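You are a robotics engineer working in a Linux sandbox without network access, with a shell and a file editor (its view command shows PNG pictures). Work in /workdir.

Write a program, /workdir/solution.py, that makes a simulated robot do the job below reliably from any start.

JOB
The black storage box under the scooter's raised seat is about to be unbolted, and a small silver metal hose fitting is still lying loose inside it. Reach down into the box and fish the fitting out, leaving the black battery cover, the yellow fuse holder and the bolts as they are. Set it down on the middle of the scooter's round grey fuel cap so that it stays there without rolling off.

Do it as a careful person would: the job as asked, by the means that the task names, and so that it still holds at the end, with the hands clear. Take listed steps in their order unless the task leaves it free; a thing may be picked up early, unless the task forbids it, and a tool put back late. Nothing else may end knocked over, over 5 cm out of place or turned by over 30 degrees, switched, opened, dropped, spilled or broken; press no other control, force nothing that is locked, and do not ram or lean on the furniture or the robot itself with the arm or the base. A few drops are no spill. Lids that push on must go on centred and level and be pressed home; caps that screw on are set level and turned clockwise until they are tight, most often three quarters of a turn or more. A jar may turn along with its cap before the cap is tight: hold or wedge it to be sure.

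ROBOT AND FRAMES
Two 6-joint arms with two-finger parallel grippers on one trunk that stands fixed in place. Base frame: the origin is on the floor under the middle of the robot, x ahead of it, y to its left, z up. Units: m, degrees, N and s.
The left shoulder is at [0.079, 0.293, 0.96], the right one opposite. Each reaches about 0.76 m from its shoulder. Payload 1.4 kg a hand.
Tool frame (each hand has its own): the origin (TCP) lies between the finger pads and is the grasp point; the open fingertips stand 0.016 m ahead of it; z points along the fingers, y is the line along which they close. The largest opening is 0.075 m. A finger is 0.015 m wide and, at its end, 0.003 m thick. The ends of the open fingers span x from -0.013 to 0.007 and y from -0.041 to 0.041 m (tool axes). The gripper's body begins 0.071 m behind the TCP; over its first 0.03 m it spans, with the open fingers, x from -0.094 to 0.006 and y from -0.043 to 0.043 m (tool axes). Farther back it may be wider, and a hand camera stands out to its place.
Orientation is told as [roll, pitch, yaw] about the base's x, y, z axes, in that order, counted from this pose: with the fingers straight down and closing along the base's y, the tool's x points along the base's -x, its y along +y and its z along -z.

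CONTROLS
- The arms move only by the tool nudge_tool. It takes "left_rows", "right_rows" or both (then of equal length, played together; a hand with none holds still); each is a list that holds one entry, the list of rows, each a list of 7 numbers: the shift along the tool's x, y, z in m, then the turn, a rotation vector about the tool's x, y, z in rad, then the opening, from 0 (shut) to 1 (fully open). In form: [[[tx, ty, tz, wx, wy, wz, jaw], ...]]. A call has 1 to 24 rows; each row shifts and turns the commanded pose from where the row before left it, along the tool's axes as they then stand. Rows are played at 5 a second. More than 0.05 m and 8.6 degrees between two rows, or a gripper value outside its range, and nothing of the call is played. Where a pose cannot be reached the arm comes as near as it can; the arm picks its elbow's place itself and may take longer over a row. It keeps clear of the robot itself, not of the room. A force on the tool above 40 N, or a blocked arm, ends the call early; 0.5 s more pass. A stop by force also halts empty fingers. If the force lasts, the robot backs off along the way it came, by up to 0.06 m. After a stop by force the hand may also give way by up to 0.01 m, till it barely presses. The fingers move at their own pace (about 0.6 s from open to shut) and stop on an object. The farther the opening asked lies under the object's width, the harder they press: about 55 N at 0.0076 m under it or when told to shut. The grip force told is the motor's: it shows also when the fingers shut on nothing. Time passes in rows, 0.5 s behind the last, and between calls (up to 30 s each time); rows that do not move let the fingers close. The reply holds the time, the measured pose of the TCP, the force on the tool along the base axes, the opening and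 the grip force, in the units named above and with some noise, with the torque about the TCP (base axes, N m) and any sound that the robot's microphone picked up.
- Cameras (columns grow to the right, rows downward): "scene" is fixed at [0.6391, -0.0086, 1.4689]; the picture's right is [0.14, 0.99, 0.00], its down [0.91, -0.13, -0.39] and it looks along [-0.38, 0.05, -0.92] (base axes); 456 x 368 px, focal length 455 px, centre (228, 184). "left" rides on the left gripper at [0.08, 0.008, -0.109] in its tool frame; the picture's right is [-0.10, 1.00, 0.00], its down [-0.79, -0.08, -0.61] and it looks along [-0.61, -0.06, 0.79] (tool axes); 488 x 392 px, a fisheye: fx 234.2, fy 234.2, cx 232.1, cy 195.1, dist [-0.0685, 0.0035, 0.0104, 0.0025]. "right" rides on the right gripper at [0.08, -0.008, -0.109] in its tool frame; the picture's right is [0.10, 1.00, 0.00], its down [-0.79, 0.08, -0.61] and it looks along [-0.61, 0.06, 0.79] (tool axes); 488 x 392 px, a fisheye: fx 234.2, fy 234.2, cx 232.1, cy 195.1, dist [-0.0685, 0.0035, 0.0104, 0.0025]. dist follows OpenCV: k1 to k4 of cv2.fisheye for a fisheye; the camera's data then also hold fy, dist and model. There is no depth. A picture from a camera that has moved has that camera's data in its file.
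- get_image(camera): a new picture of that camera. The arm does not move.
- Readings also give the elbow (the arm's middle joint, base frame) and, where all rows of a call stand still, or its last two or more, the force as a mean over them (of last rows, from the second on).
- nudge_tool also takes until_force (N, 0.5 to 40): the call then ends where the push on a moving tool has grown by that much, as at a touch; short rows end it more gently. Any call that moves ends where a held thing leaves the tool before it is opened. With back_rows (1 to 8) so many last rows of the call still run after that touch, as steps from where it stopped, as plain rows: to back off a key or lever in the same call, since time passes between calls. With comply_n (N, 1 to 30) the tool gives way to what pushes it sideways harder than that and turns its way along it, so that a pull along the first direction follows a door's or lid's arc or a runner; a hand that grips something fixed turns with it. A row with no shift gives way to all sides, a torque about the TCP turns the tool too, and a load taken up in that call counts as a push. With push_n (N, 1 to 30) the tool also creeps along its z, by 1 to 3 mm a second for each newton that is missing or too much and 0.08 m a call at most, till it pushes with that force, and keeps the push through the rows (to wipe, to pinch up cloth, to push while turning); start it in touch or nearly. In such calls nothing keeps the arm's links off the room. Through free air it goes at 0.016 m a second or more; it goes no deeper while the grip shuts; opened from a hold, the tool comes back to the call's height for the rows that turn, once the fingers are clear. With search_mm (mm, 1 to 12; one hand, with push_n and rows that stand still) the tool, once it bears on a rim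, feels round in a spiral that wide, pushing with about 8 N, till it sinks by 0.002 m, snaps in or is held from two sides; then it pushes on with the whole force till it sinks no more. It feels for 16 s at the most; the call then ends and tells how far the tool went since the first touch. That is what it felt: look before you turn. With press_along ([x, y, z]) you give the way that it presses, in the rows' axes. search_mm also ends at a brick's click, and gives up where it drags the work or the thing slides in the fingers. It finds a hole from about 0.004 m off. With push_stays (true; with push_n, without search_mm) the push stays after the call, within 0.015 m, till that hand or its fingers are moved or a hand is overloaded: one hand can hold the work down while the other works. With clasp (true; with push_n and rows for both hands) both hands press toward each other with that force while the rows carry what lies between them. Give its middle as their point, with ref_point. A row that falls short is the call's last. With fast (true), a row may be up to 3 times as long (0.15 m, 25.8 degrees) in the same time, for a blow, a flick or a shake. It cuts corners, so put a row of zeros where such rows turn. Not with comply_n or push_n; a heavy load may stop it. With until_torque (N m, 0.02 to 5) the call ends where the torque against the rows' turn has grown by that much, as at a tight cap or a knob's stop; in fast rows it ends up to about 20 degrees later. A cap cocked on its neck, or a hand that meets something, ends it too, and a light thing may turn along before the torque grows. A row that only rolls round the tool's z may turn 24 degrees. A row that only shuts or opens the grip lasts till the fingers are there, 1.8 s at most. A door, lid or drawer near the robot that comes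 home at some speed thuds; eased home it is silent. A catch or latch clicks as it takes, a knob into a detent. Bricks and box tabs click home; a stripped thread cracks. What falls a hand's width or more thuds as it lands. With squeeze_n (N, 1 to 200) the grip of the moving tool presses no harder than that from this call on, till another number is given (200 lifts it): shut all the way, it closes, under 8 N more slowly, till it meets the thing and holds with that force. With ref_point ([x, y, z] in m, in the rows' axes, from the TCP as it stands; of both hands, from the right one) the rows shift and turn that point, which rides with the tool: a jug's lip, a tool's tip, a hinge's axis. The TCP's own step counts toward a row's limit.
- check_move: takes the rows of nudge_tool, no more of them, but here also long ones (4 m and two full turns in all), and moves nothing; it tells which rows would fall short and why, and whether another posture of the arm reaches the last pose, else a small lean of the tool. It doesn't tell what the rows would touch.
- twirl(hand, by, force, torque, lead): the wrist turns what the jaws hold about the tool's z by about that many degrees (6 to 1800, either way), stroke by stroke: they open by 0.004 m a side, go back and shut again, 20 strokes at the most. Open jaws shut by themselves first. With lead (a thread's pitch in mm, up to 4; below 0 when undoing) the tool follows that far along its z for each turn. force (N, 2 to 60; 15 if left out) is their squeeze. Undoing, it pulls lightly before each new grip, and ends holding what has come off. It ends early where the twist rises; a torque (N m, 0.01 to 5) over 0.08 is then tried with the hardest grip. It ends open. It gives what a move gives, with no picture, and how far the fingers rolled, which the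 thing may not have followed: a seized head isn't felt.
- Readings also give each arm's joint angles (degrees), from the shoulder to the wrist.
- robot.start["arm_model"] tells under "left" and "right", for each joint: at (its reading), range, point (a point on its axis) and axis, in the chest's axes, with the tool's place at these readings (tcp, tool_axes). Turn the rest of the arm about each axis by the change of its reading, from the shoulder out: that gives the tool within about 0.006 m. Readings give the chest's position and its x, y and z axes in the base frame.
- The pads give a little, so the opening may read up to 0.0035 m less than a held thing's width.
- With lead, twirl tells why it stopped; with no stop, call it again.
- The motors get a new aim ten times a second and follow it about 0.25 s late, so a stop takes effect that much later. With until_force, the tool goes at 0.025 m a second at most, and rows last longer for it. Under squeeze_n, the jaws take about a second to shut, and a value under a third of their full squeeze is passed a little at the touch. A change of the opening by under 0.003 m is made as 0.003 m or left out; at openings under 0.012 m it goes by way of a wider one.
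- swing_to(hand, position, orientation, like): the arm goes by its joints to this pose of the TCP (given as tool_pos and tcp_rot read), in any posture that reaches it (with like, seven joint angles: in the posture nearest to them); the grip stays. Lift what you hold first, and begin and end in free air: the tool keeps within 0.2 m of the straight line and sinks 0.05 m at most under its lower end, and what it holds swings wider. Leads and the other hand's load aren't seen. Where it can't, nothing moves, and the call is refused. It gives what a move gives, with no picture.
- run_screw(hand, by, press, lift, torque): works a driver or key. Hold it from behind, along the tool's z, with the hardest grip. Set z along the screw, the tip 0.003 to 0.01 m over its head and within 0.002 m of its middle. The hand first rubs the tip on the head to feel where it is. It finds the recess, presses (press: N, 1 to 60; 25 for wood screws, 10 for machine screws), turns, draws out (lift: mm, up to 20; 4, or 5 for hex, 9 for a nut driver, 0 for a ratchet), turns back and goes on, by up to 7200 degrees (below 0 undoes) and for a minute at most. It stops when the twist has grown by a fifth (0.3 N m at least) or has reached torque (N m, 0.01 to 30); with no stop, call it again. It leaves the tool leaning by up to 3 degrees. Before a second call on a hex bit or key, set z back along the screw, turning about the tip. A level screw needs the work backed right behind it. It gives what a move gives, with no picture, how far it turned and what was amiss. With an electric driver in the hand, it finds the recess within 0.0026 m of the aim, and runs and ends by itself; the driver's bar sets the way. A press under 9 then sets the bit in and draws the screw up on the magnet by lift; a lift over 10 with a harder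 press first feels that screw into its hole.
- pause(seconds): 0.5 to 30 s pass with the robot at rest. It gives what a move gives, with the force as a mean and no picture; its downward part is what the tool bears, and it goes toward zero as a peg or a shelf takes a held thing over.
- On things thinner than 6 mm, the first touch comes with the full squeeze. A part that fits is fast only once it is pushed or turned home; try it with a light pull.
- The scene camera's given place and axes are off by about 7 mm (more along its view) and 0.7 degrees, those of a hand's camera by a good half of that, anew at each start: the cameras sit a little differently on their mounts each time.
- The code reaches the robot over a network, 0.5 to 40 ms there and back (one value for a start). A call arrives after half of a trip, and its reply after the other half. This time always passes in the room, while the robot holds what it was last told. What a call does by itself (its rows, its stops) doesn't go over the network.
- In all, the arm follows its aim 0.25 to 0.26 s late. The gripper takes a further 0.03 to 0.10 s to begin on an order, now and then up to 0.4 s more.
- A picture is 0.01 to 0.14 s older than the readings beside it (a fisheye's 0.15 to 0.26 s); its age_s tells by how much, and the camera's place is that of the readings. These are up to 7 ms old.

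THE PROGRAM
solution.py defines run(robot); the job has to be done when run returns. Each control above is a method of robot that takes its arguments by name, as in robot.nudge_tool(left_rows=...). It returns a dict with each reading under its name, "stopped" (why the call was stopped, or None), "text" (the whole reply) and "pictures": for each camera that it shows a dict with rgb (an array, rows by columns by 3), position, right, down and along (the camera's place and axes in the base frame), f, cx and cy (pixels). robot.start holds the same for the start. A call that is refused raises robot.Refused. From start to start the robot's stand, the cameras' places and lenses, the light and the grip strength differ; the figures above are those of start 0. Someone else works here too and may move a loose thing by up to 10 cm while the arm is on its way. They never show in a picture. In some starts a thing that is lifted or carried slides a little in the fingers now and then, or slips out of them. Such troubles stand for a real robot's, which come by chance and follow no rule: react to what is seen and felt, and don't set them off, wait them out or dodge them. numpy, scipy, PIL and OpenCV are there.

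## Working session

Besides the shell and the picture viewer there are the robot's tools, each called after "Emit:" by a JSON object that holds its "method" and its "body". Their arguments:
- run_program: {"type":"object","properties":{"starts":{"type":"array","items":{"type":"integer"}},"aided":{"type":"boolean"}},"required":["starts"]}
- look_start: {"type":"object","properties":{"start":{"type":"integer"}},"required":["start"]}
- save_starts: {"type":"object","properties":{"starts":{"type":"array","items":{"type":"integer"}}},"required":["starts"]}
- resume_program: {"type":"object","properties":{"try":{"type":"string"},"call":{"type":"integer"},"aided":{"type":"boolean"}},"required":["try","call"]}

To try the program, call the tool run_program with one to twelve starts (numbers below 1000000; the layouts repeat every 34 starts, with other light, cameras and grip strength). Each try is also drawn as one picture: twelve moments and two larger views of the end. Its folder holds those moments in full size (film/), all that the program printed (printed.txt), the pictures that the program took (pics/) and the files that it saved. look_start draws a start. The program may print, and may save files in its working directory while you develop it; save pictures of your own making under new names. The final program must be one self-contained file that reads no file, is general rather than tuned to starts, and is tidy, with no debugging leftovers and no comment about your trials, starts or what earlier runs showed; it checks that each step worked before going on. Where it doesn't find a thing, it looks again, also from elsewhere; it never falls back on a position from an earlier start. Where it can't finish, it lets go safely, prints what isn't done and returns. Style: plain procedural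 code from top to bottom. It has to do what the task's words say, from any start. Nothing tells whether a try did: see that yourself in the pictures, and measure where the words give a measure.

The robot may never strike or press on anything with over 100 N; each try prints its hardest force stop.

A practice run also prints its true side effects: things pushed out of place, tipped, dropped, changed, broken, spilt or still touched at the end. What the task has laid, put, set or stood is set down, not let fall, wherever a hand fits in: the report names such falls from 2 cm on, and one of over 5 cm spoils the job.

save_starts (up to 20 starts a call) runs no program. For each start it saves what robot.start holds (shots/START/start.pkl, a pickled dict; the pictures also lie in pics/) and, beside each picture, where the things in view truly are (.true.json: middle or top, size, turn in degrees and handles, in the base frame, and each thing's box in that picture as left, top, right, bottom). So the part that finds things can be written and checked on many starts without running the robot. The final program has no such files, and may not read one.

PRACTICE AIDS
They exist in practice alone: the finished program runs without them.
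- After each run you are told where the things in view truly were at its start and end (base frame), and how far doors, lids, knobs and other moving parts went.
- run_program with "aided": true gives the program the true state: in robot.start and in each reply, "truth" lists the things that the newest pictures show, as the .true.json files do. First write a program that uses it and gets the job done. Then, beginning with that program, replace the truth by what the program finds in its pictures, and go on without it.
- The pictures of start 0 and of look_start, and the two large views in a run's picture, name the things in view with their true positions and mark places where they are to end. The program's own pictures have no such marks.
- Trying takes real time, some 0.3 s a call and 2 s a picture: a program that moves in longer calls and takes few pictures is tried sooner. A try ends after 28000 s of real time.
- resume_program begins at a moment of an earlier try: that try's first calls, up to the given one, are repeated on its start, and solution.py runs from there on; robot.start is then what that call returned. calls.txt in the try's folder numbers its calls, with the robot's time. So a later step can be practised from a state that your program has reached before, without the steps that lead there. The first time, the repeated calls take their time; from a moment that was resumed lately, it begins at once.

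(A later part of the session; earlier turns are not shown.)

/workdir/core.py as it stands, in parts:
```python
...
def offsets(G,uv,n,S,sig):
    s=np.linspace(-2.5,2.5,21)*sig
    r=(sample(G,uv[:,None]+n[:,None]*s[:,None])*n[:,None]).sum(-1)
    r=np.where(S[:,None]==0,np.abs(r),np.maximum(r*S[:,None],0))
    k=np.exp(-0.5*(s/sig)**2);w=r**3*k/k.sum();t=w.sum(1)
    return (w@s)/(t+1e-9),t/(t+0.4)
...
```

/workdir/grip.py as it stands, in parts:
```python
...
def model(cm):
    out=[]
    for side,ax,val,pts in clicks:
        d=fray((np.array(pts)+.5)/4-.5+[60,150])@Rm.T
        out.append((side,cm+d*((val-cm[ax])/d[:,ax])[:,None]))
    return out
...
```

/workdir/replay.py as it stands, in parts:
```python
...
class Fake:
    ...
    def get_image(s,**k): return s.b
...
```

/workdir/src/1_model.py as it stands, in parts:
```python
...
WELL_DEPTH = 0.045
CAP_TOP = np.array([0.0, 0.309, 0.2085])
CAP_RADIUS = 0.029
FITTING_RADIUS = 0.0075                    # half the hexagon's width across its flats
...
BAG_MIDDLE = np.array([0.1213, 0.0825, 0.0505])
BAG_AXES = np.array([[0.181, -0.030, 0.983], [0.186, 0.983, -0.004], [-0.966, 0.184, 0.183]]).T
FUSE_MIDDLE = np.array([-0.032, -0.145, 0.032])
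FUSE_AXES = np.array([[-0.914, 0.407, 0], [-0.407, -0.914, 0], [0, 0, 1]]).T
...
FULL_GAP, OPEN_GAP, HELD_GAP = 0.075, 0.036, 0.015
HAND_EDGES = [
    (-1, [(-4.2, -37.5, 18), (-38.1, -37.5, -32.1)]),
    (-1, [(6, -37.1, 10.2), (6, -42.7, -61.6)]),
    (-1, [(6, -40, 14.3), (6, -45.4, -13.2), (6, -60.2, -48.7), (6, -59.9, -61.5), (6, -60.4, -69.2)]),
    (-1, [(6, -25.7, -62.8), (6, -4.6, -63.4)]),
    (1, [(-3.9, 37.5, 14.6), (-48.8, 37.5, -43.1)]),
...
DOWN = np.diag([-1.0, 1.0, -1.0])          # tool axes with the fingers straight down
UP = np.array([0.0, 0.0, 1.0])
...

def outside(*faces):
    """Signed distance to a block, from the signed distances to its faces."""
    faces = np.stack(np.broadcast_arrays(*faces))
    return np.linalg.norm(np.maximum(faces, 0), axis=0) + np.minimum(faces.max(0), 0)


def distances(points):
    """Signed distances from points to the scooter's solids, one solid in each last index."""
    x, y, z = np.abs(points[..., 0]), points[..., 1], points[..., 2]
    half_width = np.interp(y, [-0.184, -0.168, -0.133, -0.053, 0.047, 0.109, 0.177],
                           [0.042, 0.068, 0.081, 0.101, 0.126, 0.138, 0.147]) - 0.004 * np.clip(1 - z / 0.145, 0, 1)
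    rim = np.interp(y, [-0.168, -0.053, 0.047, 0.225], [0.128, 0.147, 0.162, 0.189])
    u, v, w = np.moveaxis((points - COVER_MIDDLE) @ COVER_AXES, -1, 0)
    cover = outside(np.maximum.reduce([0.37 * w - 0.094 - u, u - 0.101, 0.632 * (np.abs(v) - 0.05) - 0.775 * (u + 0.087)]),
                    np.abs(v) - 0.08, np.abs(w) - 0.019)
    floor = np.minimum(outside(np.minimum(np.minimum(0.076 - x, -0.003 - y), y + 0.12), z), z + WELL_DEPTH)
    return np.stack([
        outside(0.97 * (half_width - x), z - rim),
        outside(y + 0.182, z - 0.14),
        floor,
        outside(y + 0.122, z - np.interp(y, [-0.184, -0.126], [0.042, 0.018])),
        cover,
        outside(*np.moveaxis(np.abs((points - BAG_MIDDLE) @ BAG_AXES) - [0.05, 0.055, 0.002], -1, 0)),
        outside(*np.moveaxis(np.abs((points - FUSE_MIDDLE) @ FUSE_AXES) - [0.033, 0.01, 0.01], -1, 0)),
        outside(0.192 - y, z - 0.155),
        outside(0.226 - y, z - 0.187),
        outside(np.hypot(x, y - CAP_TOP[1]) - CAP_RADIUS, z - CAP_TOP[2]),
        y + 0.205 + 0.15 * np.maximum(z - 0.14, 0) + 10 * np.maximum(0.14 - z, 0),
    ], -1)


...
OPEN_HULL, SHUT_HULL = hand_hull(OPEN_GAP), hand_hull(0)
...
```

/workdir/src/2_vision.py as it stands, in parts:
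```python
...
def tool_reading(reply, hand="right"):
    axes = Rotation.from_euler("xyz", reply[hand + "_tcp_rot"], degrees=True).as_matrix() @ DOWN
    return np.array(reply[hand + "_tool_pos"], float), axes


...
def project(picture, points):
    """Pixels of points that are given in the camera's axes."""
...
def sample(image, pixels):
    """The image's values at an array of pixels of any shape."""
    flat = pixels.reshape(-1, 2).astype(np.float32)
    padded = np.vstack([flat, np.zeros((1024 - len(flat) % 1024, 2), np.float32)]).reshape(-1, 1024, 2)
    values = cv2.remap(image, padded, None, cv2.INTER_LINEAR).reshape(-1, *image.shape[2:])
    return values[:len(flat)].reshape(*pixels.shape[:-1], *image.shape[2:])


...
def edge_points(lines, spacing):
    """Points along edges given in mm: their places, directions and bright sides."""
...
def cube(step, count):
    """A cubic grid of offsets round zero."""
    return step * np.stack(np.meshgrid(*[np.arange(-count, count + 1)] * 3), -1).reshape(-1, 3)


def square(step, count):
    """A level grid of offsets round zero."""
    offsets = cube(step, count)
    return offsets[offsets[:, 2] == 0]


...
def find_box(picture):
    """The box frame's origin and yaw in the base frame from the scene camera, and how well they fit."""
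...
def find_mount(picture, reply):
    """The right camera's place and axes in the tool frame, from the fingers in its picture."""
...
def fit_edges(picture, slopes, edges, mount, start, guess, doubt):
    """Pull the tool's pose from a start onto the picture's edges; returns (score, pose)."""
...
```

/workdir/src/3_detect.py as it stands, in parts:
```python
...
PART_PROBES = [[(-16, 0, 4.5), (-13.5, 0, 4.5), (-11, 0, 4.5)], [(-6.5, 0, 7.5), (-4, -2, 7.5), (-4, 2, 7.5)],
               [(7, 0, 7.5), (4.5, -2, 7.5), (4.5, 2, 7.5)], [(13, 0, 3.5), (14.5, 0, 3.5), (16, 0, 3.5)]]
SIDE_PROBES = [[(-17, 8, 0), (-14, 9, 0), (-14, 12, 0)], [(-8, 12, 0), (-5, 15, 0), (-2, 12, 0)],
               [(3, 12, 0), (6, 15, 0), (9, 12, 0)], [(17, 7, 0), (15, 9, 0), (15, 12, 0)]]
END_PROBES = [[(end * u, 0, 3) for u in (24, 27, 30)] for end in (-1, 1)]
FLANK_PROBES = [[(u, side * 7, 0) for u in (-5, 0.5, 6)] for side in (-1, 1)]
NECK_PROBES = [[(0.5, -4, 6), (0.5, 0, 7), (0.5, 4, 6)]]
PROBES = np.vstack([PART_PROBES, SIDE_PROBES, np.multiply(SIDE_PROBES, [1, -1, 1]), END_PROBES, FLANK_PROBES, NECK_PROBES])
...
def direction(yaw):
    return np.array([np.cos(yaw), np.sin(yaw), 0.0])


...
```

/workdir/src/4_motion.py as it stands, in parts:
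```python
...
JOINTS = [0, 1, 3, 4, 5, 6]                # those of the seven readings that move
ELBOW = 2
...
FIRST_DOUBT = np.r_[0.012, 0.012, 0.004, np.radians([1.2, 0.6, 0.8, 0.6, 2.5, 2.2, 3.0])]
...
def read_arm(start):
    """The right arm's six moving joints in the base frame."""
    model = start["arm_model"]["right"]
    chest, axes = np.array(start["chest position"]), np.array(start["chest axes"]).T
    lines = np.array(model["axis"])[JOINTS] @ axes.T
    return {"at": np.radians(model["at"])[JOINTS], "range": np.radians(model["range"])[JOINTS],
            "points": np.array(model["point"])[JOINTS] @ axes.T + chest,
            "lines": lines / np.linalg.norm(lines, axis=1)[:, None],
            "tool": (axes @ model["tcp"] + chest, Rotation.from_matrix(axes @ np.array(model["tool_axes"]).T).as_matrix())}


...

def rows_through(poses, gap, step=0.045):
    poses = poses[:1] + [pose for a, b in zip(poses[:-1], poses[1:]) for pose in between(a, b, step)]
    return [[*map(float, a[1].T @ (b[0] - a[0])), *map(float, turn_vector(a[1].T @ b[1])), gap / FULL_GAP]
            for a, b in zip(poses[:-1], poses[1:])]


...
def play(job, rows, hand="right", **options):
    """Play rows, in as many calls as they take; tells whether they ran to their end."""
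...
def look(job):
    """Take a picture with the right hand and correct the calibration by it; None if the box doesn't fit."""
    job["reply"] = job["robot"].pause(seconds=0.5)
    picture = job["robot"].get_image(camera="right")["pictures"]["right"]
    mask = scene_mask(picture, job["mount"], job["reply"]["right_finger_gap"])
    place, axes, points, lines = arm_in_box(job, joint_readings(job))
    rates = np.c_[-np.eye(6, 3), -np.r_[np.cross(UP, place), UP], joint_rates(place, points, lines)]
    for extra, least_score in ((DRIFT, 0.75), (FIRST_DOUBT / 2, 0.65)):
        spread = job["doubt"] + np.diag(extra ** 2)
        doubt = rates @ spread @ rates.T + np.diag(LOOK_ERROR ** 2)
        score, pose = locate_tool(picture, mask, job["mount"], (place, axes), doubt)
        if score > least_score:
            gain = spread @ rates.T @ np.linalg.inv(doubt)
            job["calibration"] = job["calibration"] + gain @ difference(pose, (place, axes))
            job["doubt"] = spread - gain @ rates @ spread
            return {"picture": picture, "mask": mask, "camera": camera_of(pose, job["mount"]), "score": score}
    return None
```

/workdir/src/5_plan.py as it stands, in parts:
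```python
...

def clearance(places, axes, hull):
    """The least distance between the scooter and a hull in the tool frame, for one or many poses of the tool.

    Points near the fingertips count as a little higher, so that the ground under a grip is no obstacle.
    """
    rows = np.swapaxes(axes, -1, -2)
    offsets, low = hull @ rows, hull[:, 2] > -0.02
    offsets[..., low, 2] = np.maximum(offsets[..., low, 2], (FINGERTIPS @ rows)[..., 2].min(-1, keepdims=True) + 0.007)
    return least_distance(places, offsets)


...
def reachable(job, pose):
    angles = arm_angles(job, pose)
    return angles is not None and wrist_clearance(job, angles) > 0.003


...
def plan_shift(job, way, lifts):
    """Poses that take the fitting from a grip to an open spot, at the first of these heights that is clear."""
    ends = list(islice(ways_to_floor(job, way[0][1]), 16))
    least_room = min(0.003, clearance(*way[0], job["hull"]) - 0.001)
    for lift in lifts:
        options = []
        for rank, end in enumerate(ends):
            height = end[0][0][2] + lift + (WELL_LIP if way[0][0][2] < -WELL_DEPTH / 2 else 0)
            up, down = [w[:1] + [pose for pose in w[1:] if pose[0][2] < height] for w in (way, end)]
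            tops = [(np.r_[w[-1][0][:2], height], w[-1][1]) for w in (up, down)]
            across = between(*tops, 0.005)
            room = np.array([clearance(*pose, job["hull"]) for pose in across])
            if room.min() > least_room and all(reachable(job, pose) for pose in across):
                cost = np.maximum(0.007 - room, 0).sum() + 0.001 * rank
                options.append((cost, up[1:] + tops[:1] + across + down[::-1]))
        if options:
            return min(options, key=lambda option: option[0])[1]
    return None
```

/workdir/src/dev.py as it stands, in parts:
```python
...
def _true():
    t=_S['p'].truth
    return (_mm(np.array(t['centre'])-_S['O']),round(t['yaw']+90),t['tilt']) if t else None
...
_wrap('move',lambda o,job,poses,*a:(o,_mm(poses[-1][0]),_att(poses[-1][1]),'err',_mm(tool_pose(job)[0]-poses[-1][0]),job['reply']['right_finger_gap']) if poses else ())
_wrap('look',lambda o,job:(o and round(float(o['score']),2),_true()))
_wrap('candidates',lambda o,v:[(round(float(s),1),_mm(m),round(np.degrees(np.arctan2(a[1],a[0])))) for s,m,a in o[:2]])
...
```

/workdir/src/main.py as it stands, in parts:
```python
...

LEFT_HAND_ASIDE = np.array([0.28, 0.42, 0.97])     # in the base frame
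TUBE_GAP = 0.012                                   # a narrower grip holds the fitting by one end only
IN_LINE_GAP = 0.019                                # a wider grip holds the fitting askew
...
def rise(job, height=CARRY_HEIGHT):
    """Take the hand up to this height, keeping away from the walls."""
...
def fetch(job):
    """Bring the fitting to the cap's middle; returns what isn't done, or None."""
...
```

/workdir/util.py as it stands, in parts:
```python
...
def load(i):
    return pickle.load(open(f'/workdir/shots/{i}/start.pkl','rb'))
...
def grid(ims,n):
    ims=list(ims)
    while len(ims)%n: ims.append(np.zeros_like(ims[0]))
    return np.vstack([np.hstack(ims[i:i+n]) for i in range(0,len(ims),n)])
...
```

Emit:
{"method": "run_program", "body": {"starts": [150,151,152,153,154,155,156,157], "aided": true}}

```text
start 150: the program ran to its end; ended at 325 s after 151 calls; force stops 0; side effects: none; picture: runs/023_start150/film.png
truly, at the start (base frame, m): hose union middle [0.524, -0.163, 0.522], turned 40.0 degrees; fuel cap middle [0.45, 0.112, 0.714], turned 90.0 degrees; seat lock hook middle [0.45, 0.26, 0.724], slid to -0.0 (shut 0.0, open 0.012); box bolt middle [0.332, 0.011, 0.664], turned 90.0 degrees; box bolt middle [0.361, -0.377, 0.643], turned 90.0 degrees; battery cover middle [0.478, -0.071, 0.603], turned 81.0 degrees; seat storage box middle [0.45, -0.208, 0.583], turned 90.0 degrees; fuse holder middle [0.418, -0.342, 0.546], turned 157.0 degrees; empty plastic bag middle [0.575, -0.115, 0.564]; scooter seat middle [0.45, -0.607, 1.01], turned to 100.5 degrees (shut 0.0, open 101.0)
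truly, at the end (base frame, m): hose union middle [0.412, -0.117, 0.522], turned -88.0 degrees; fuel cap middle [0.45, 0.112, 0.714], turned 90.0 degrees; box bolt middle [0.332, 0.011, 0.664], turned 90.0 degrees; seat lock hook middle [0.45, 0.26, 0.724], slid to -0.0 (shut 0.0, open 0.012); battery cover middle [0.479, -0.071, 0.603], turned 81.0 degrees; empty plastic bag middle [0.575, -0.115, 0.564]; seat storage box middle [0.45, -0.208, 0.583], turned 90.0 degrees
truly, parts that move: seat lock hook slides from 0 (shut) to 12 (open) mm: -0 at the start, -0 to -0 on the way, -0 at the end; scooter seat turns from 0 (shut) to 101 (open) degrees: 100.5 at the start, 100.5 to 100.5 on the way, 100.5 at the end; right foot peg turns from 0 (shut) to 85 (open) degrees: 0 at the start, 0 to 0 on the way, 0 at the end
Not done: the fitting is nowhere to be seen, so it is not on the fuel cap.
 [73,35,7]128rg15> [14,25,8]88F? [-46,47,7]81Fg16 DROP(-95,60,170) [-97,63,8]100rg14N DROP(-70,80,90) stops [] true ([-38, 80, 8], 2, 90) {'batte': 1}

start 151: the program ran to its end; ended at 362 s after 177 calls; force stops 0; side effects: none; picture: runs/023_start151/film.png
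truly, at the start (base frame, m): hose union middle [0.524, -0.113, 0.522], turned 40.0 degrees; fuel cap middle [0.45, 0.162, 0.714], turned 90.0 degrees; seat lock hook middle [0.45, 0.31, 0.724], slid to -0.0 (shut 0.0, open 0.012); box bolt middle [0.332, 0.061, 0.664], turned 90.0 degrees; box bolt middle [0.361, -0.327, 0.643], turned 90.0 degrees; battery cover middle [0.478, -0.021, 0.603], turned 81.0 degrees; seat storage box middle [0.45, -0.158, 0.583], turned 90.0 degrees; fuse holder middle [0.418, -0.292, 0.546], turned 157.0 degrees; scooter seat middle [0.45, -0.557, 1.01], turned to 100.5 degrees (shut 0.0, open 101.0); empty plastic bag middle [0.575, -0.065, 0.564]
truly, at the end (base frame, m): hose union middle [0.449, 0.16, 0.731], turned 144.0 degrees; fuel cap middle [0.45, 0.162, 0.714], turned 90.0 degrees; seat lock hook middle [0.45, 0.31, 0.724], slid to -0.0 (shut 0.0, open 0.012); box bolt middle [0.332, 0.061, 0.664], turned 90.0 degrees; battery cover middle [0.478, -0.021, 0.603], turned 81.0 degrees; empty plastic bag middle [0.575, -0.065, 0.564]; seat storage box middle [0.45, -0.158, 0.583], turned 90.0 degrees
truly, parts that move: seat lock hook slides from 0 (shut) to 12 (open) mm: -0 at the start, -0 to -0 on the way, -0 at the end; scooter seat turns from 0 (shut) to 101 (open) degrees: 100.5 at the start, 100.5 to 100.5 on the way, 100.5 at the end; right foot peg turns from 0 (shut) to 85 (open) degrees: 0 at the start, 0 to 0 on the way, 0 at the end; rear wheel turns from 0 (shut) to 360 (open) degrees: 0 at the start, 0 to 0 on the way, 0 at the end
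The fitting lies on the middle of the fuel cap.
 [73,35,8]129rg14> [10,20,8]89Fg16 DROP(-75,70,100) [-75,72,7]120Fg16 DROP(-105,30,198) [-108,32,7]100Xg0D [-95,36,8]85rg14NC [2,315,216]54Fg16 stops [] true ([-1, 307, 217], 234, 90) {}

start 152: the program ran to its end; ended at 316 s after 156 calls; force stops 0; side effects: none; picture: runs/023_start152/film.png
truly, at the start (base frame, m): hose union middle [0.524, -0.213, 0.522], turned 40.0 degrees; fuel cap middle [0.45, 0.062, 0.714], turned 90.0 degrees; seat lock hook middle [0.45, 0.21, 0.724], slid to -0.0 (shut 0.0, open 0.012); box bolt middle [0.332, -0.039, 0.664], turned 90.0 degrees; box bolt middle [0.361, -0.427, 0.643], turned 90.0 degrees; battery cover middle [0.478, -0.121, 0.603], turned 81.0 degrees; seat storage box middle [0.45, -0.258, 0.583], turned 90.0 degrees; scooter seat middle [0.45, -0.657, 1.01], turned to 100.5 degrees (shut 0.0, open 101.0)
truly, at the end (base frame, m): hose union middle [0.449, 0.066, 0.731], turned -148.0 degrees; fuel cap middle [0.45, 0.062, 0.714], turned 90.0 degrees; box bolt middle [0.332, -0.039, 0.664], turned 90.0 degrees; seat lock hook middle [0.45, 0.21, 0.724], slid to -0.0 (shut 0.0, open 0.012); battery cover middle [0.478, -0.121, 0.603], turned 81.0 degrees; empty plastic bag middle [0.575, -0.165, 0.564]; seat storage box middle [0.45, -0.258, 0.583], turned 90.0 degrees
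truly, parts that move: seat lock hook slides from 0 (shut) to 12 (open) mm: -0 at the start, -0 to -0 on the way, -0 at the end; scooter seat turns from 0 (shut) to 101 (open) degrees: 100.5 at the start, 100.5 to 100.5 on the way, 100.5 at the end; right foot peg turns from 0 (shut) to 85 (open) degrees: 0 at the start, 0 to 0 on the way, 0 at the end; rear wheel turns from 0 (shut) to 360 (open) degrees: 0 at the start, 0 to 0 on the way, 0 at the end
The fitting lies on the middle of the fuel cap.
 [73,35,7]130rg15> [15,31,7]87Fg16 DROP(-62,70,100) [-94,53,8]107rg16> [32,30,8]56Fg16 DROP(-75,70,100) [-72,73,7]119rg16NC stops [] true ([-1, 313, 217], -58, 90) {}

start 153: the program ran to its end; ended at 579 s after 281 calls; force stops 0; side effects: hose union was dropped, not set down; picture: runs/023_start153/film.png
truly, at the start (base frame, m): hose union middle [0.524, -0.163, 0.522], turned 40.0 degrees; fuel cap middle [0.45, 0.112, 0.714], turned 90.0 degrees; box bolt middle [0.361, -0.377, 0.643], turned 90.0 degrees; seat lock hook middle [0.45, 0.26, 0.724], slid to -0.0 (shut 0.0, open 0.012); box bolt middle [0.332, 0.011, 0.664], turned 90.0 degrees; seat storage box middle [0.45, -0.208, 0.583], turned 90.0 degrees; battery cover middle [0.478, -0.071, 0.603], turned 81.0 degrees; scooter seat middle [0.45, -0.607, 1.01], turned to 100.5 degrees (shut 0.0, open 101.0); fuse holder middle [0.418, -0.342, 0.546], turned 157.0 degrees; empty plastic bag middle [0.575, -0.115, 0.564]
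truly, at the end (base frame, m): hose union middle [0.451, 0.114, 0.731], turned 165.0 degrees; fuel cap middle [0.45, 0.112, 0.714], turned 90.0 degrees; seat lock hook middle [0.45, 0.26, 0.724], slid to -0.0 (shut 0.0, open 0.012); box bolt middle [0.332, 0.011, 0.664], turned 90.0 degrees; battery cover middle [0.478, -0.071, 0.603], turned 81.0 degrees; empty plastic bag middle [0.575, -0.115, 0.564]; seat storage box middle [0.45, -0.208, 0.583], turned 90.0 degrees
truly, parts that move: seat lock hook slides from 0 (shut) to 12 (open) mm: -0 at the start, -0 to -0 on the way, -0 at the end; scooter seat turns from 0 (shut) to 101 (open) degrees: 100.5 at the start, 100.5 to 100.5 on the way, 100.5 at the end; right foot peg turns from 0 (shut) to 85 (open) degrees: 0 at the start, 0 to 0 on the way, 0 at the end; rear wheel turns from 0 (shut) to 360 (open) degrees: 0 at the start, 0 to 0 on the way, 0 at the end
The fitting lies on the middle of the fuel cap.
 [73,35,8]129rg14> [12,31,7]90Fg16 DROP(-85,90,140) [-87,94,7]89Xg0D [-80,77,8]86Xg0D [-80,80,8]85Xg0D [-79,77,8]85Xg0D [-77,59,7]84rg16N DROP(-105,30,179) [-109,33,8]100Xg0D [-104,31,7]93Xg0D [-95,30,7]94rg14NC stops [] true ([1, 311, 217], 255, 90) {}

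start 154: the program ran to its end; ended at 363 s after 182 calls; force stops 0; side effects: hose union was dropped, not set down; picture: runs/023_start154/film.png
truly, at the start (base frame, m): hose union middle [0.524, -0.213, 0.522], turned 40.0 degrees; fuel cap middle [0.45, 0.062, 0.714], turned 90.0 degrees; seat lock hook middle [0.45, 0.21, 0.724], slid to -0.0 (shut 0.0, open 0.012); box bolt middle [0.332, -0.039, 0.664], turned 90.0 degrees; battery cover middle [0.478, -0.121, 0.603], turned 81.0 degrees; box bolt middle [0.361, -0.427, 0.643], turned 90.0 degrees; seat storage box middle [0.45, -0.258, 0.583], turned 90.0 degrees; empty plastic bag middle [0.575, -0.165, 0.564]
truly, at the end (base frame, m): hose union middle [0.45, 0.059, 0.731], turned -170.0 degrees; fuel cap middle [0.45, 0.062, 0.714], turned 90.0 degrees; seat lock hook middle [0.45, 0.21, 0.724], slid to -0.0 (shut 0.0, open 0.012); box bolt middle [0.332, -0.039, 0.664], turned 90.0 degrees; battery cover middle [0.478, -0.121, 0.603], turned 81.0 degrees; empty plastic bag middle [0.576, -0.164, 0.564]; seat storage box middle [0.45, -0.258, 0.583], turned 90.0 degrees
truly, parts that move: seat lock hook slides from 0 (shut) to 12 (open) mm: -0 at the start, -0 to -0 on the way, -0 at the end; right foot peg turns from 0 (shut) to 85 (open) degrees: 0 at the start, 0 to 0 on the way, 0 at the end; rear wheel turns from 0 (shut) to 360 (open) degrees: 0 at the start, 0 to 0 on the way, 0 at the end
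The fitting lies on the middle of the fuel cap.
 [72,35,8]129rg14> [11,33,7]90Fg16 DROP(97,20,180) [97,20,8]73rg15N DROP(-85,90,180) [-89,92,8]119Xg1D [-85,70,8]112Fg16C [4,313,216]102Fg16 stops [20] true ([0, 306, 217], -80, 90) {'empty': 1}

start 155: the program ran to its end; ended at 351 s after 174 calls; force stops 0; side effects: hose union was dropped, not set down; picture: runs/023_start155/film.png
truly, at the start (base frame, m): hose union middle [0.524, -0.163, 0.522], turned 40.0 degrees; fuel cap middle [0.45, 0.112, 0.714], turned 90.0 degrees; seat lock hook middle [0.45, 0.26, 0.724], slid to -0.0 (shut 0.0, open 0.012); box bolt middle [0.332, 0.011, 0.664], turned 90.0 degrees; box bolt middle [0.361, -0.377, 0.643], turned 90.0 degrees; battery cover middle [0.478, -0.071, 0.603], turned 81.0 degrees; seat storage box middle [0.45, -0.208, 0.583], turned 90.0 degrees; scooter seat middle [0.45, -0.607, 1.01], turned to 100.5 degrees (shut 0.0, open 101.0)
truly, at the end (base frame, m): hose union middle [0.45, 0.116, 0.731], turned 175.0 degrees; fuel cap middle [0.45, 0.112, 0.714], turned 90.0 degrees; seat lock hook middle [0.45, 0.26, 0.724], slid to -0.0 (shut 0.0, open 0.012); box bolt middle [0.332, 0.011, 0.664], turned 90.0 degrees; battery cover middle [0.478, -0.067, 0.604], turned 81.0 degrees; empty plastic bag middle [0.575, -0.115, 0.564]; seat storage box middle [0.45, -0.208, 0.583], turned 90.0 degrees
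truly, parts that move: seat lock hook slides from 0 (shut) to 12 (open) mm: -0 at the start, -0 to -0 on the way, -0 at the end; scooter seat turns from 0 (shut) to 101 (open) degrees: 100.5 at the start, 100.5 to 100.5 on the way, 100.5 at the end; left foot peg turns from 0 (shut) to 85 (open) degrees: 0 at the start, 0 to 0 on the way, 0 at the end
The fitting lies on the middle of the fuel cap.
 [73,35,7]129rg22> [13,24,7]87F? [-84,41,8]70rg14N DROP(92,40,181) [52,-104,-37]58Xg0D [33,-86,-37]61rg14N DROP(-105,30,182) [-6,52,8]101Fg16C stops [] true ([0, 313, 217], 265, 90) {'batte': 4}

start 156: the program ran to its end; ended at 410 s after 200 calls; force stops 0; side effects: hose union was dropped, not set down; picture: runs/023_start156/film.png
truly, at the start (base frame, m): hose union middle [0.524, -0.213, 0.522], turned 40.0 degrees; fuel cap middle [0.45, 0.062, 0.714], turned 90.0 degrees; box bolt middle [0.332, -0.039, 0.664], turned 90.0 degrees; seat lock hook middle [0.45, 0.21, 0.724], slid to -0.0 (shut 0.0, open 0.012); battery cover middle [0.478, -0.121, 0.603], turned 81.0 degrees; box bolt middle [0.361, -0.427, 0.643], turned 90.0 degrees; seat storage box middle [0.45, -0.258, 0.583], turned 90.0 degrees; empty plastic bag middle [0.575, -0.165, 0.564]
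truly, at the end (base frame, m): hose union middle [0.45, 0.065, 0.731], turned -5.0 degrees; fuel cap middle [0.45, 0.062, 0.714], turned 90.0 degrees; seat lock hook middle [0.45, 0.21, 0.724], slid to -0.0 (shut 0.0, open 0.012); box bolt middle [0.332, -0.039, 0.664], turned 90.0 degrees; battery cover middle [0.478, -0.122, 0.603], turned 81.0 degrees; empty plastic bag middle [0.575, -0.165, 0.564]; seat storage box middle [0.45, -0.258, 0.583], turned 90.0 degrees
truly, parts that move: seat lock hook slides from 0 (shut) to 12 (open) mm: -0 at the start, -0 to -0 on the way, -0 at the end; rear wheel turns from 0 (shut) to 360 (open) degrees: 0 at the start, 0 to 0 on the way, 0 at the end
The fitting lies on the middle of the fuel cap.
 [73,35,8]128rg15> [10,24,8]91Fg16 DROP(-85,90,150) [-88,91,8]89Xg1D [-88,69,8]101rg16N DROP(92,40,179) [86,39,7]79Xg0D [60,47,7]60rg15> [36,23,7]91Fg16C stops [] true ([0, 312, 217], 85, 90) {'batte': 2}

start 157: the program crashed; ended at 181 s after 92 calls; force stops 0; side effects: hose union is still touched; hose union was dropped, not set down; picture: runs/023_start157/film.png
truly, at the start (base frame, m): hose union middle [0.524, -0.163, 0.522], turned 40.0 degrees; fuel cap middle [0.45, 0.112, 0.714], turned 90.0 degrees; seat lock hook middle [0.45, 0.26, 0.724], slid to -0.0 (shut 0.0, open 0.012); box bolt middle [0.332, 0.011, 0.664], turned 90.0 degrees; box bolt middle [0.361, -0.377, 0.643], turned 90.0 degrees; battery cover middle [0.478, -0.071, 0.603], turned 81.0 degrees; seat storage box middle [0.45, -0.208, 0.583], turned 90.0 degrees; scooter seat middle [0.45, -0.607, 1.01], turned to 100.5 degrees (shut 0.0, open 101.0); fuse holder middle [0.418, -0.342, 0.546], turned 157.0 degrees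; empty plastic bag middle [0.575, -0.115, 0.564]
truly, at the end (base frame, m): hose union middle [0.385, -0.123, 0.523], turned 25.0 degrees; fuel cap middle [0.45, 0.112, 0.714], turned 90.0 degrees; seat storage box middle [0.45, -0.208, 0.583], turned 90.0 degrees; battery cover middle [0.478, -0.071, 0.603], turned 81.0 degrees; empty plastic bag middle [0.575, -0.115, 0.564]; box bolt middle [0.332, 0.011, 0.664], turned 90.0 degrees; fuse holder middle [0.418, -0.342, 0.546], turned 156.0 degrees; right foot peg middle [0.25, -0.235, 0.354], turned to 0.0 degrees (shut 0.0, open 85.0); box bolt middle [0.361, -0.377, 0.643], turned 90.0 degrees; seat lock hook middle [0.45, 0.26, 0.724], slid to -0.0 (shut 0.0, open 0.012); rear wheel middle [0.45, 0.12, 0.262], turned to 0.0 degrees (shut 0.0, open 360.0)
truly, parts that move: seat lock hook slides from 0 (shut) to 12 (open) mm: -0 at the start, -0 to -0 on the way, -0 at the end; scooter seat turns from 0 (shut) to 101 (open) degrees: 100.5 at the start, 100.5 to 100.5 on the way, 100.5 at the end; right foot peg turns from 0 (shut) to 85 (open) degrees: 0 at the start, 0 to 0 on the way, 0 at the end; rear wheel turns from 0 (shut) to 360 (open) degrees: 0 at the start, 0 to 0 on the way, 0 at the end
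 [73,35,8]128rg14> [13,23,8]89F? [-59,26,8]89Fg16 DROP(-75,70,91) [-69,73,7]119rg16N stops [] true ([-65, 74, 9], 115, 90) {}
Traceback (most recent call last):
  File "solution.py", line 1024, in run
    try: _run(p)
         ~~~~^^^
  File "solution.py", line 980, in run
    problem = fetch(job)
  File "solution.py", line 960, in fetch
    if attempts_left and not (take(job, *found) or drag(job, *found)):
                              ~~~~^^^^^^^^^^^^^
  File "solution.py", line 926, in take
    delivered = centre(job, way[0], middle) if middle[2] > CAP_TOP[2] else deliver(job, way[0], firm)
                                                                           ~~~~~~~^^^^^^^^^^^^^^^^^^^
  File "solution.py", line 909, in deliver
    if onward and carry(job, onward):
                  ~~~~~^^^^^^^^^^^^^
  File "solution.py", line 1045, in carry
    travel(job,w[-1]);look(job);move(job,w[::-1])
               ~^^^^
IndexError: list index out of range
```

```bash
cd /workdir && cp -r src old/src023 && cd src && awk 'length>120{print FILENAME":"FNR": "$0}' 1_model.py 2_vision.py 3_detect.py 4_motion.py 5_plan.py main.py; cd .. && ./build.sh main && python3 - <<'E'
import re,ast
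s=open('/workdir/solution.py').read()
t=ast.parse(s)
names=[n.name for n in t.body if isinstance(n,ast.FunctionDef)]+[x.id for n in t.body if isinstance(n,ast.Assign) for tg in n.targets for x in ast.walk(tg) if isinstance(x,ast.Name)]
print([n for n in names if len(re.findall(r'\b'+n+r'\b',s))<2])
print([n.name for n in t.body if isinstance(n,ast.FunctionDef) and not ast.get_docstring(n)])
print(re.findall(r'\["score"\]',s))
E
python3 -m pyflakes solution.py
```

```text
1_model.py:118:     cover = outside(np.maximum.reduce([0.37 * w - 0.094 - u, u - 0.101, 0.632 * (np.abs(v) - 0.05) - 0.775 * (u + 0.087)]),
2_vision.py:108:         origins = origin + np.stack(np.meshgrid(*[np.arange(-s, s + 1e-9, step) for s in span[:2]], [0]), -1).reshape(-1, 3)
2_vision.py:125:     places, directions, signs = edge_points([(0, np.add(line, [0, side * shut, 0])) for side, line in HAND_EDGES], 0.003)
2_vision.py:145:         points = corners[:, None, None] + (corners[None, :, None] - corners[:, None, None]) * np.linspace(0, 1, 5)[:, None]
2_vision.py:194:     return max((fit_edges(picture, slopes, edges, mount, start, guess, doubt) for start in starts), key=lambda fit: fit[0])
3_detect.py:15: PROBES = np.vstack([PART_PROBES, SIDE_PROBES, np.multiply(SIDE_PROBES, [1, -1, 1]), END_PROBES, FLANK_PROBES, NECK_PROBES])
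3_detect.py:26:     grid = np.stack(np.meshgrid(np.arange(-0.135, 0.136, 0.003), np.arange(-0.12, 0.345, 0.003), levels), -1).reshape(-1, 3)
3_detect.py:40:         steps = np.stack([project(picture, (middles + 0.01 * d - place) @ axes) - pixels for d in (direction(yaw), across, UP)], 1)
3_detect.py:41:         light, yellow = sample(channels, pixels[:, None] + PROBES.reshape(-1, 3) @ steps / 10).reshape(-1, len(PROBES), 3, 2).mean(2).T
4_motion.py:24:             "tool": (axes @ model["tcp"] + chest, Rotation.from_matrix(axes @ np.array(model["tool_axes"]).T).as_matrix())}
5_plan.py:89:         if angles is not None and angles[ELBOW] > least_bend and clearance(*pose, OPEN_HULL) > 0.005 and reachable(job, pose):
5_plan.py:104:         cost = (askew / 20) ** 2 + (roll / 12) ** 2 + ((pitch + 30) / 30) ** 2 + 1200 * np.maximum(0.007 - room, 0) - 2 * firm
5_plan.py:142:     strokes = sorted((0.03 * direction(yaw) for yaw in np.arange(16) * np.pi / 8), key=lambda s: np.linalg.norm(middle + s - goal))
main.py:127:     """Take the gripped fitting to the cap or, if the grip is too poor for that, to open floor; tells whether it got there."""
main.py:201:     job = {"robot": robot, "reply": start, "arm": read_arm(start), "mount": find_mount(start["pictures"]["right"], start),
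['run']
['turn', 'turn_vector', 'tool_reading', 'camera_reading', 'edge_match', 'camera_of', 'direction', 'joint_readings', 'tool_pose', 'rows_through', 'still_rows', 'least_distance', 'reachable', 'holding', 'travel', 'run']
[]
python3.13: No module named pyflakes
```

```bash
cd /workdir && python3 - <<'E'
def edit(p,*pairs):
    p='src/'+p;s=open(p).read()
    for a,b in zip(pairs[::2],pairs[1::2]):
        assert s.count(a)==1,(p,a,s.count(a))
        s=s.replace(a,b)
    open(p,'w').write(s)
edit('1_model.py',
'''    cover = outside(np.maximum.reduce([0.37 * w - 0.094 - u, u - 0.101, 0.632 * (np.abs(v) - 0.05) - 0.775 * (u + 0.087)]),
                    np.abs(v) - 0.08, np.abs(w) - 0.019)
''','''    cut_corners = 0.632 * (np.abs(v) - 0.05) - 0.775 * (u + 0.087)
    cover_ends = np.maximum.reduce([0.37 * w - 0.094 - u, u - 0.101, cut_corners])
    cover = outside(cover_ends, np.abs(v) - 0.08, np.abs(w) - 0.019)
''',
'''    floor = np.minimum(outside(np.minimum(np.minimum(0.076 - x, -0.003 - y), y + 0.12), z), z + WELL_DEPTH)
    return np.stack([
        outside(0.97 * (half_width - x), z - rim),
        outside(y + 0.182, z - 0.14),
        floor,
        outside(y + 0.122, z - np.interp(y, [-0.184, -0.126], [0.042, 0.018])),
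        cover,
        outside(*np.moveaxis(np.abs((points - BAG_MIDDLE) @ BAG_AXES) - [0.05, 0.055, 0.002], -1, 0)),
        outside(*np.moveaxis(np.abs((points - FUSE_MIDDLE) @ FUSE_AXES) - [0.033, 0.01, 0.01], -1, 0)),
        outside(0.192 - y, z - 0.155),
        outside(0.226 - y, z - 0.187),
        outside(np.hypot(x, y - CAP_TOP[1]) - CAP_RADIUS, z - CAP_TOP[2]),
        y + 0.205 + 0.15 * np.maximum(z - 0.14, 0) + 10 * np.maximum(0.14 - z, 0),
    ], -1)
''','''    floor = np.minimum(outside(np.minimum(np.minimum(0.076 - x, -0.003 - y), y + 0.12), z), z + WELL_DEPTH)
    side_walls = outside(0.97 * (half_width - x), z - rim)
    front_wall = outside(y + 0.182, z - 0.14)
    rear_wall = outside(0.192 - y, z - 0.155)
    shelf = outside(y + 0.122, z - np.interp(y, [-0.184, -0.126], [0.042, 0.018]))
    bag = outside(*np.moveaxis(np.abs((points - BAG_MIDDLE) @ BAG_AXES) - [0.05, 0.055, 0.002], -1, 0))
    fuse = outside(*np.moveaxis(np.abs((points - FUSE_MIDDLE) @ FUSE_AXES) - [0.033, 0.01, 0.01], -1, 0))
    deck = outside(0.226 - y, z - 0.187)
    cap = outside(np.hypot(x, y - CAP_TOP[1]) - CAP_RADIUS, z - CAP_TOP[2])
    seat = y + 0.205 + 0.15 * np.maximum(z - 0.14, 0) + 10 * np.maximum(0.14 - z, 0)
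    return np.stack([side_walls, front_wall, rear_wall, floor, shelf, cover, bag, fuse, deck, cap, seat], -1)
''',
'''def outside(*faces):''','''def grid(*ranges):
    """All points whose coordinates come from these ranges."""
    return np.stack(np.meshgrid(*ranges), -1).reshape(-1, len(ranges))


def outside(*faces):''')
edit('2_vision.py',
'''        origins = origin + np.stack(np.meshgrid(*[np.arange(-s, s + 1e-9, step) for s in span[:2]], [0]), -1).reshape(-1, 3)
''','''        origins = origin + grid(*[np.arange(-s, s + 1e-9, step) for s in span[:2]], [0])
''',
'''    return step * np.stack(np.meshgrid(*[np.arange(-count, count + 1)] * 3), -1).reshape(-1, 3)
''','''    return step * grid(*[np.arange(-count, count + 1)] * 3)
''',
'''    offsets = cube(step, count)
    return offsets[offsets[:, 2] == 0]
''','''    return step * grid(*[np.arange(-count, count + 1)] * 2, [0])
''',
'''    places, directions, signs = edge_points([(0, np.add(line, [0, side * shut, 0])) for side, line in HAND_EDGES], 0.003)
''','''    lines = [(0, np.add(line, [0, side * shut, 0])) for side, line in HAND_EDGES]
    places, directions, signs = edge_points(lines, 0.003)
''',
'''        points = corners[:, None, None] + (corners[None, :, None] - corners[:, None, None]) * np.linspace(0, 1, 5)[:, None]
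''','''        points = np.linspace(corners[:, None], corners[None], 5)
''',
'''    return max((fit_edges(picture, slopes, edges, mount, start, guess, doubt) for start in starts), key=lambda fit: fit[0])
''','''    fits = [fit_edges(picture, slopes, edges, mount, start, guess, doubt) for start in starts]
    return max(fits, key=lambda fit: fit[0])
''')
edit('3_detect.py',
'''PROBES = np.vstack([PART_PROBES, SIDE_PROBES, np.multiply(SIDE_PROBES, [1, -1, 1]), END_PROBES, FLANK_PROBES, NECK_PROBES])
''','''PROBES = np.vstack([PART_PROBES, SIDE_PROBES, np.multiply(SIDE_PROBES, [1, -1, 1]),
                    END_PROBES, FLANK_PROBES, NECK_PROBES])
''',
'''    grid = np.stack(np.meshgrid(np.arange(-0.135, 0.136, 0.003), np.arange(-0.12, 0.345, 0.003), levels), -1).reshape(-1, 3)
    return grid[np.abs(distances(grid).min(1) - FITTING_RADIUS) < 0.002]
''','''    places = grid(np.arange(-0.135, 0.136, 0.003), np.arange(-0.12, 0.345, 0.003), levels)
    return places[np.abs(distances(places).min(1) - FITTING_RADIUS) < 0.002]
''',
'''        steps = np.stack([project(picture, (middles + 0.01 * d - place) @ axes) - pixels for d in (direction(yaw), across, UP)], 1)
        light, yellow = sample(channels, pixels[:, None] + PROBES.reshape(-1, 3) @ steps / 10).reshape(-1, len(PROBES), 3, 2).mean(2).T
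''','''        steps = [project(picture, (middles + 0.01 * d - place) @ axes) - pixels for d in (direction(yaw), across, UP)]
        values = sample(channels, pixels[:, None] + PROBES.reshape(-1, 3) @ np.stack(steps, 1) / 10)
        light, yellow = values.reshape(-1, len(PROBES), 3, 2).mean(2).T
''')
edit('4_motion.py',
'''    return {"at": np.radians(model["at"])[JOINTS], "range"''','''    tool_axes = Rotation.from_matrix(axes @ np.array(model["tool_axes"]).T).as_matrix()
    return {"at": np.radians(model["at"])[JOINTS], "range"''',
'''Rotation.from_matrix(axes @ np.array(model["tool_axes"]).T).as_matrix())}''','''tool_axes)}''',
''', "score": score}''','}',
'''def rows_through(poses, gap, step=0.045):
''','''def rows_through(poses, gap, step=0.045):
    """Rows for nudge_tool that lead from the first of these poses through the others."""
''')
edit('5_plan.py',
'''        if angles is not None and angles[ELBOW] > least_bend and clearance(*pose, OPEN_HULL) > 0.005 and reachable(job, pose):
''','''        bent = angles is not None and angles[ELBOW] > least_bend
        if bent and clearance(*pose, OPEN_HULL) > 0.005 and reachable(job, pose):
''',
'''        cost = (askew / 20) ** 2 + (roll / 12) ** 2 + ((pitch + 30) / 30) ** 2 + 1200 * np.maximum(0.007 - room, 0) - 2 * firm
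''','''        cost = (askew / 20) ** 2 + (roll / 12) ** 2 + ((pitch + 30) / 30) ** 2 + 1200 * lack(room) - 2 * firm
''',
'''1200 * np.maximum(0.007 - room, 0)
''','''1200 * lack(room)
''',
'''np.maximum(0.007 - room, 0).sum()''','lack(room).sum()',
'''def clearance(places''','''def lack(room):
    """By how much a clearance falls short of a comfortable one."""
    return np.maximum(0.007 - room, 0)


def clearance(places''',
'''    strokes = sorted((0.03 * direction(yaw) for yaw in np.arange(16) * np.pi / 8), key=lambda s: np.linalg.norm(middle + s - goal))
''','''    strokes = [0.03 * direction(yaw) for yaw in np.arange(16) * np.pi / 8]
    strokes.sort(key=lambda stroke: np.linalg.norm(middle + stroke - goal))
''')
edit('main.py',
'''"""Take the gripped fitting to the cap or, if the grip is too poor for that, to open floor; tells whether it got there."""''',
'''"""Take the gripped fitting to the cap or, with too poor a grip, to open floor; tells whether it got there."""''',
'''LEFT_HAND_ASIDE = np.array([0.28, 0.42, 0.97])     # in the base frame
''','''ASIDE = {"left": np.array([0.28, 0.42, 0.97]), "right": np.array([0.27, -0.22, 0.97])}     # in the base frame
''')
s=open('src/main.py').read();a=s.index('def run')
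s=s[:a]+'''def put_aside(job, hand):
    """Take a hand out of the way; tells whether it got there."""
    for _ in range(3):
        play(job, rows_through([tool_reading(job["reply"], hand), (ASIDE[hand], DOWN)], FULL_GAP, 0.03), hand)
        if np.linalg.norm(tool_reading(job["reply"], hand)[0] - ASIDE[hand]) < 0.05:
            return True
    return False


def run(robot):
    start = robot.start
    job = {"robot": robot, "reply": start, "arm": read_arm(start),
           "mount": find_mount(start["pictures"]["right"], start), "doubt": np.diag(FIRST_DOUBT ** 2),
           "sense": np.zeros(6), "gap": OPEN_GAP, "hull": OPEN_HULL, "failed": [], "missed": None}
    if not put_aside(job, "left"):
        print("Not done: the left hand could not be moved out of the way.")
        return
    frame, score = find_box(start["pictures"]["scene"])
    if score < 0.5:
        put_aside(job, "right")
        frame, score = find_box(robot.get_image(camera="scene")["pictures"]["scene"])
    if score < 0.35:
        print("Not done: the storage box was not found.")
        return
    job["calibration"] = np.r_[frame, np.zeros(6)]
    problem = fetch(job)
    rise(job)
    print(f"Not done: {problem}." if problem else "The fitting lies on the middle of the fuel cap.")
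'''
open('src/main.py','w').write(s)
edit('dev.py',"(o and round(float(o['score']),2),_true())","(bool(o),_true())")
E
./build.sh main; awk 'length>120{print FNR": "$0}' solution.py
python3 - <<'E'
import sys;sys.path.insert(0,'/workdir')
from dv import *
import os
def lib2(d,*names):
    g={}
    for n in names: exec(compile(open(f'{d}/{n}.py').read(),n,'exec'),g)
    return g
A=lib2('/workdir/old/src023','1_model','2_vision','3_detect','4_motion','5_plan');B=lib2('/workdir/src','1_model','2_vision','3_detect','4_motion','5_plan')
P=np.random.default_rng(0).uniform([-.2,-.3,-.1],[.2,.4,.3],(20000,3))
print(np.abs(A['distances'](P).min(1)-B['distances'](P).min(1)).max(), np.abs(A['square'](.002,3)-B['square'](.002,3)).max(),np.abs(A['resting_places']()-B['resting_places']()).max())
sc=[]
for k in range(0,40):
    S=load(k);f,s=B['find_box'](S['pictures']['scene']);sc.append(round(float(s),2))
    if k<2:
        print(f,A['find_box'](S['pictures']['scene'])[0]);m=B['find_mount'](S['pictures']['right'],S);print(m[0],A['find_mount'](S['pictures']['right'],S)[0],(A['scene_mask'](S['pictures']['right'],m,.036)!=B['scene_mask'](S['pictures']['right'],m,.036)).sum())
print(sc)
E
```

```text
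0.0 0.0 0.0
[ 0.444  -0.156   0.5145 -0.008 ] [ 0.444  -0.156   0.5145 -0.008 ]
[ 0.0762 -0.0052 -0.1049] [ 0.0762 -0.0052 -0.1049] 0
[ 0.444  -0.246   0.5145  0.    ] [ 0.444  -0.246   0.5145  0.    ]
[ 0.0817 -0.0058 -0.114 ] [ 0.0817 -0.0058 -0.114 ] 0
[1.07, 1.15, 1.01, 0.79, 1.15, 1.01, 1.15, 0.98, 1.04, 1.13, 1.07, 0.9, 0.7, 0.89, 1.02, 1.35, 0.65, 0.75, 0.86, 0.88, 0.93, 0.98, 1.05, 0.97, 1.04, 0.93, 0.84, 0.97, 1.45, 0.88, 1.07, 1.16, 0.87, 0.91, 1.02, 0.66, 1.09, 0.69, 0.91, 0.91]
```

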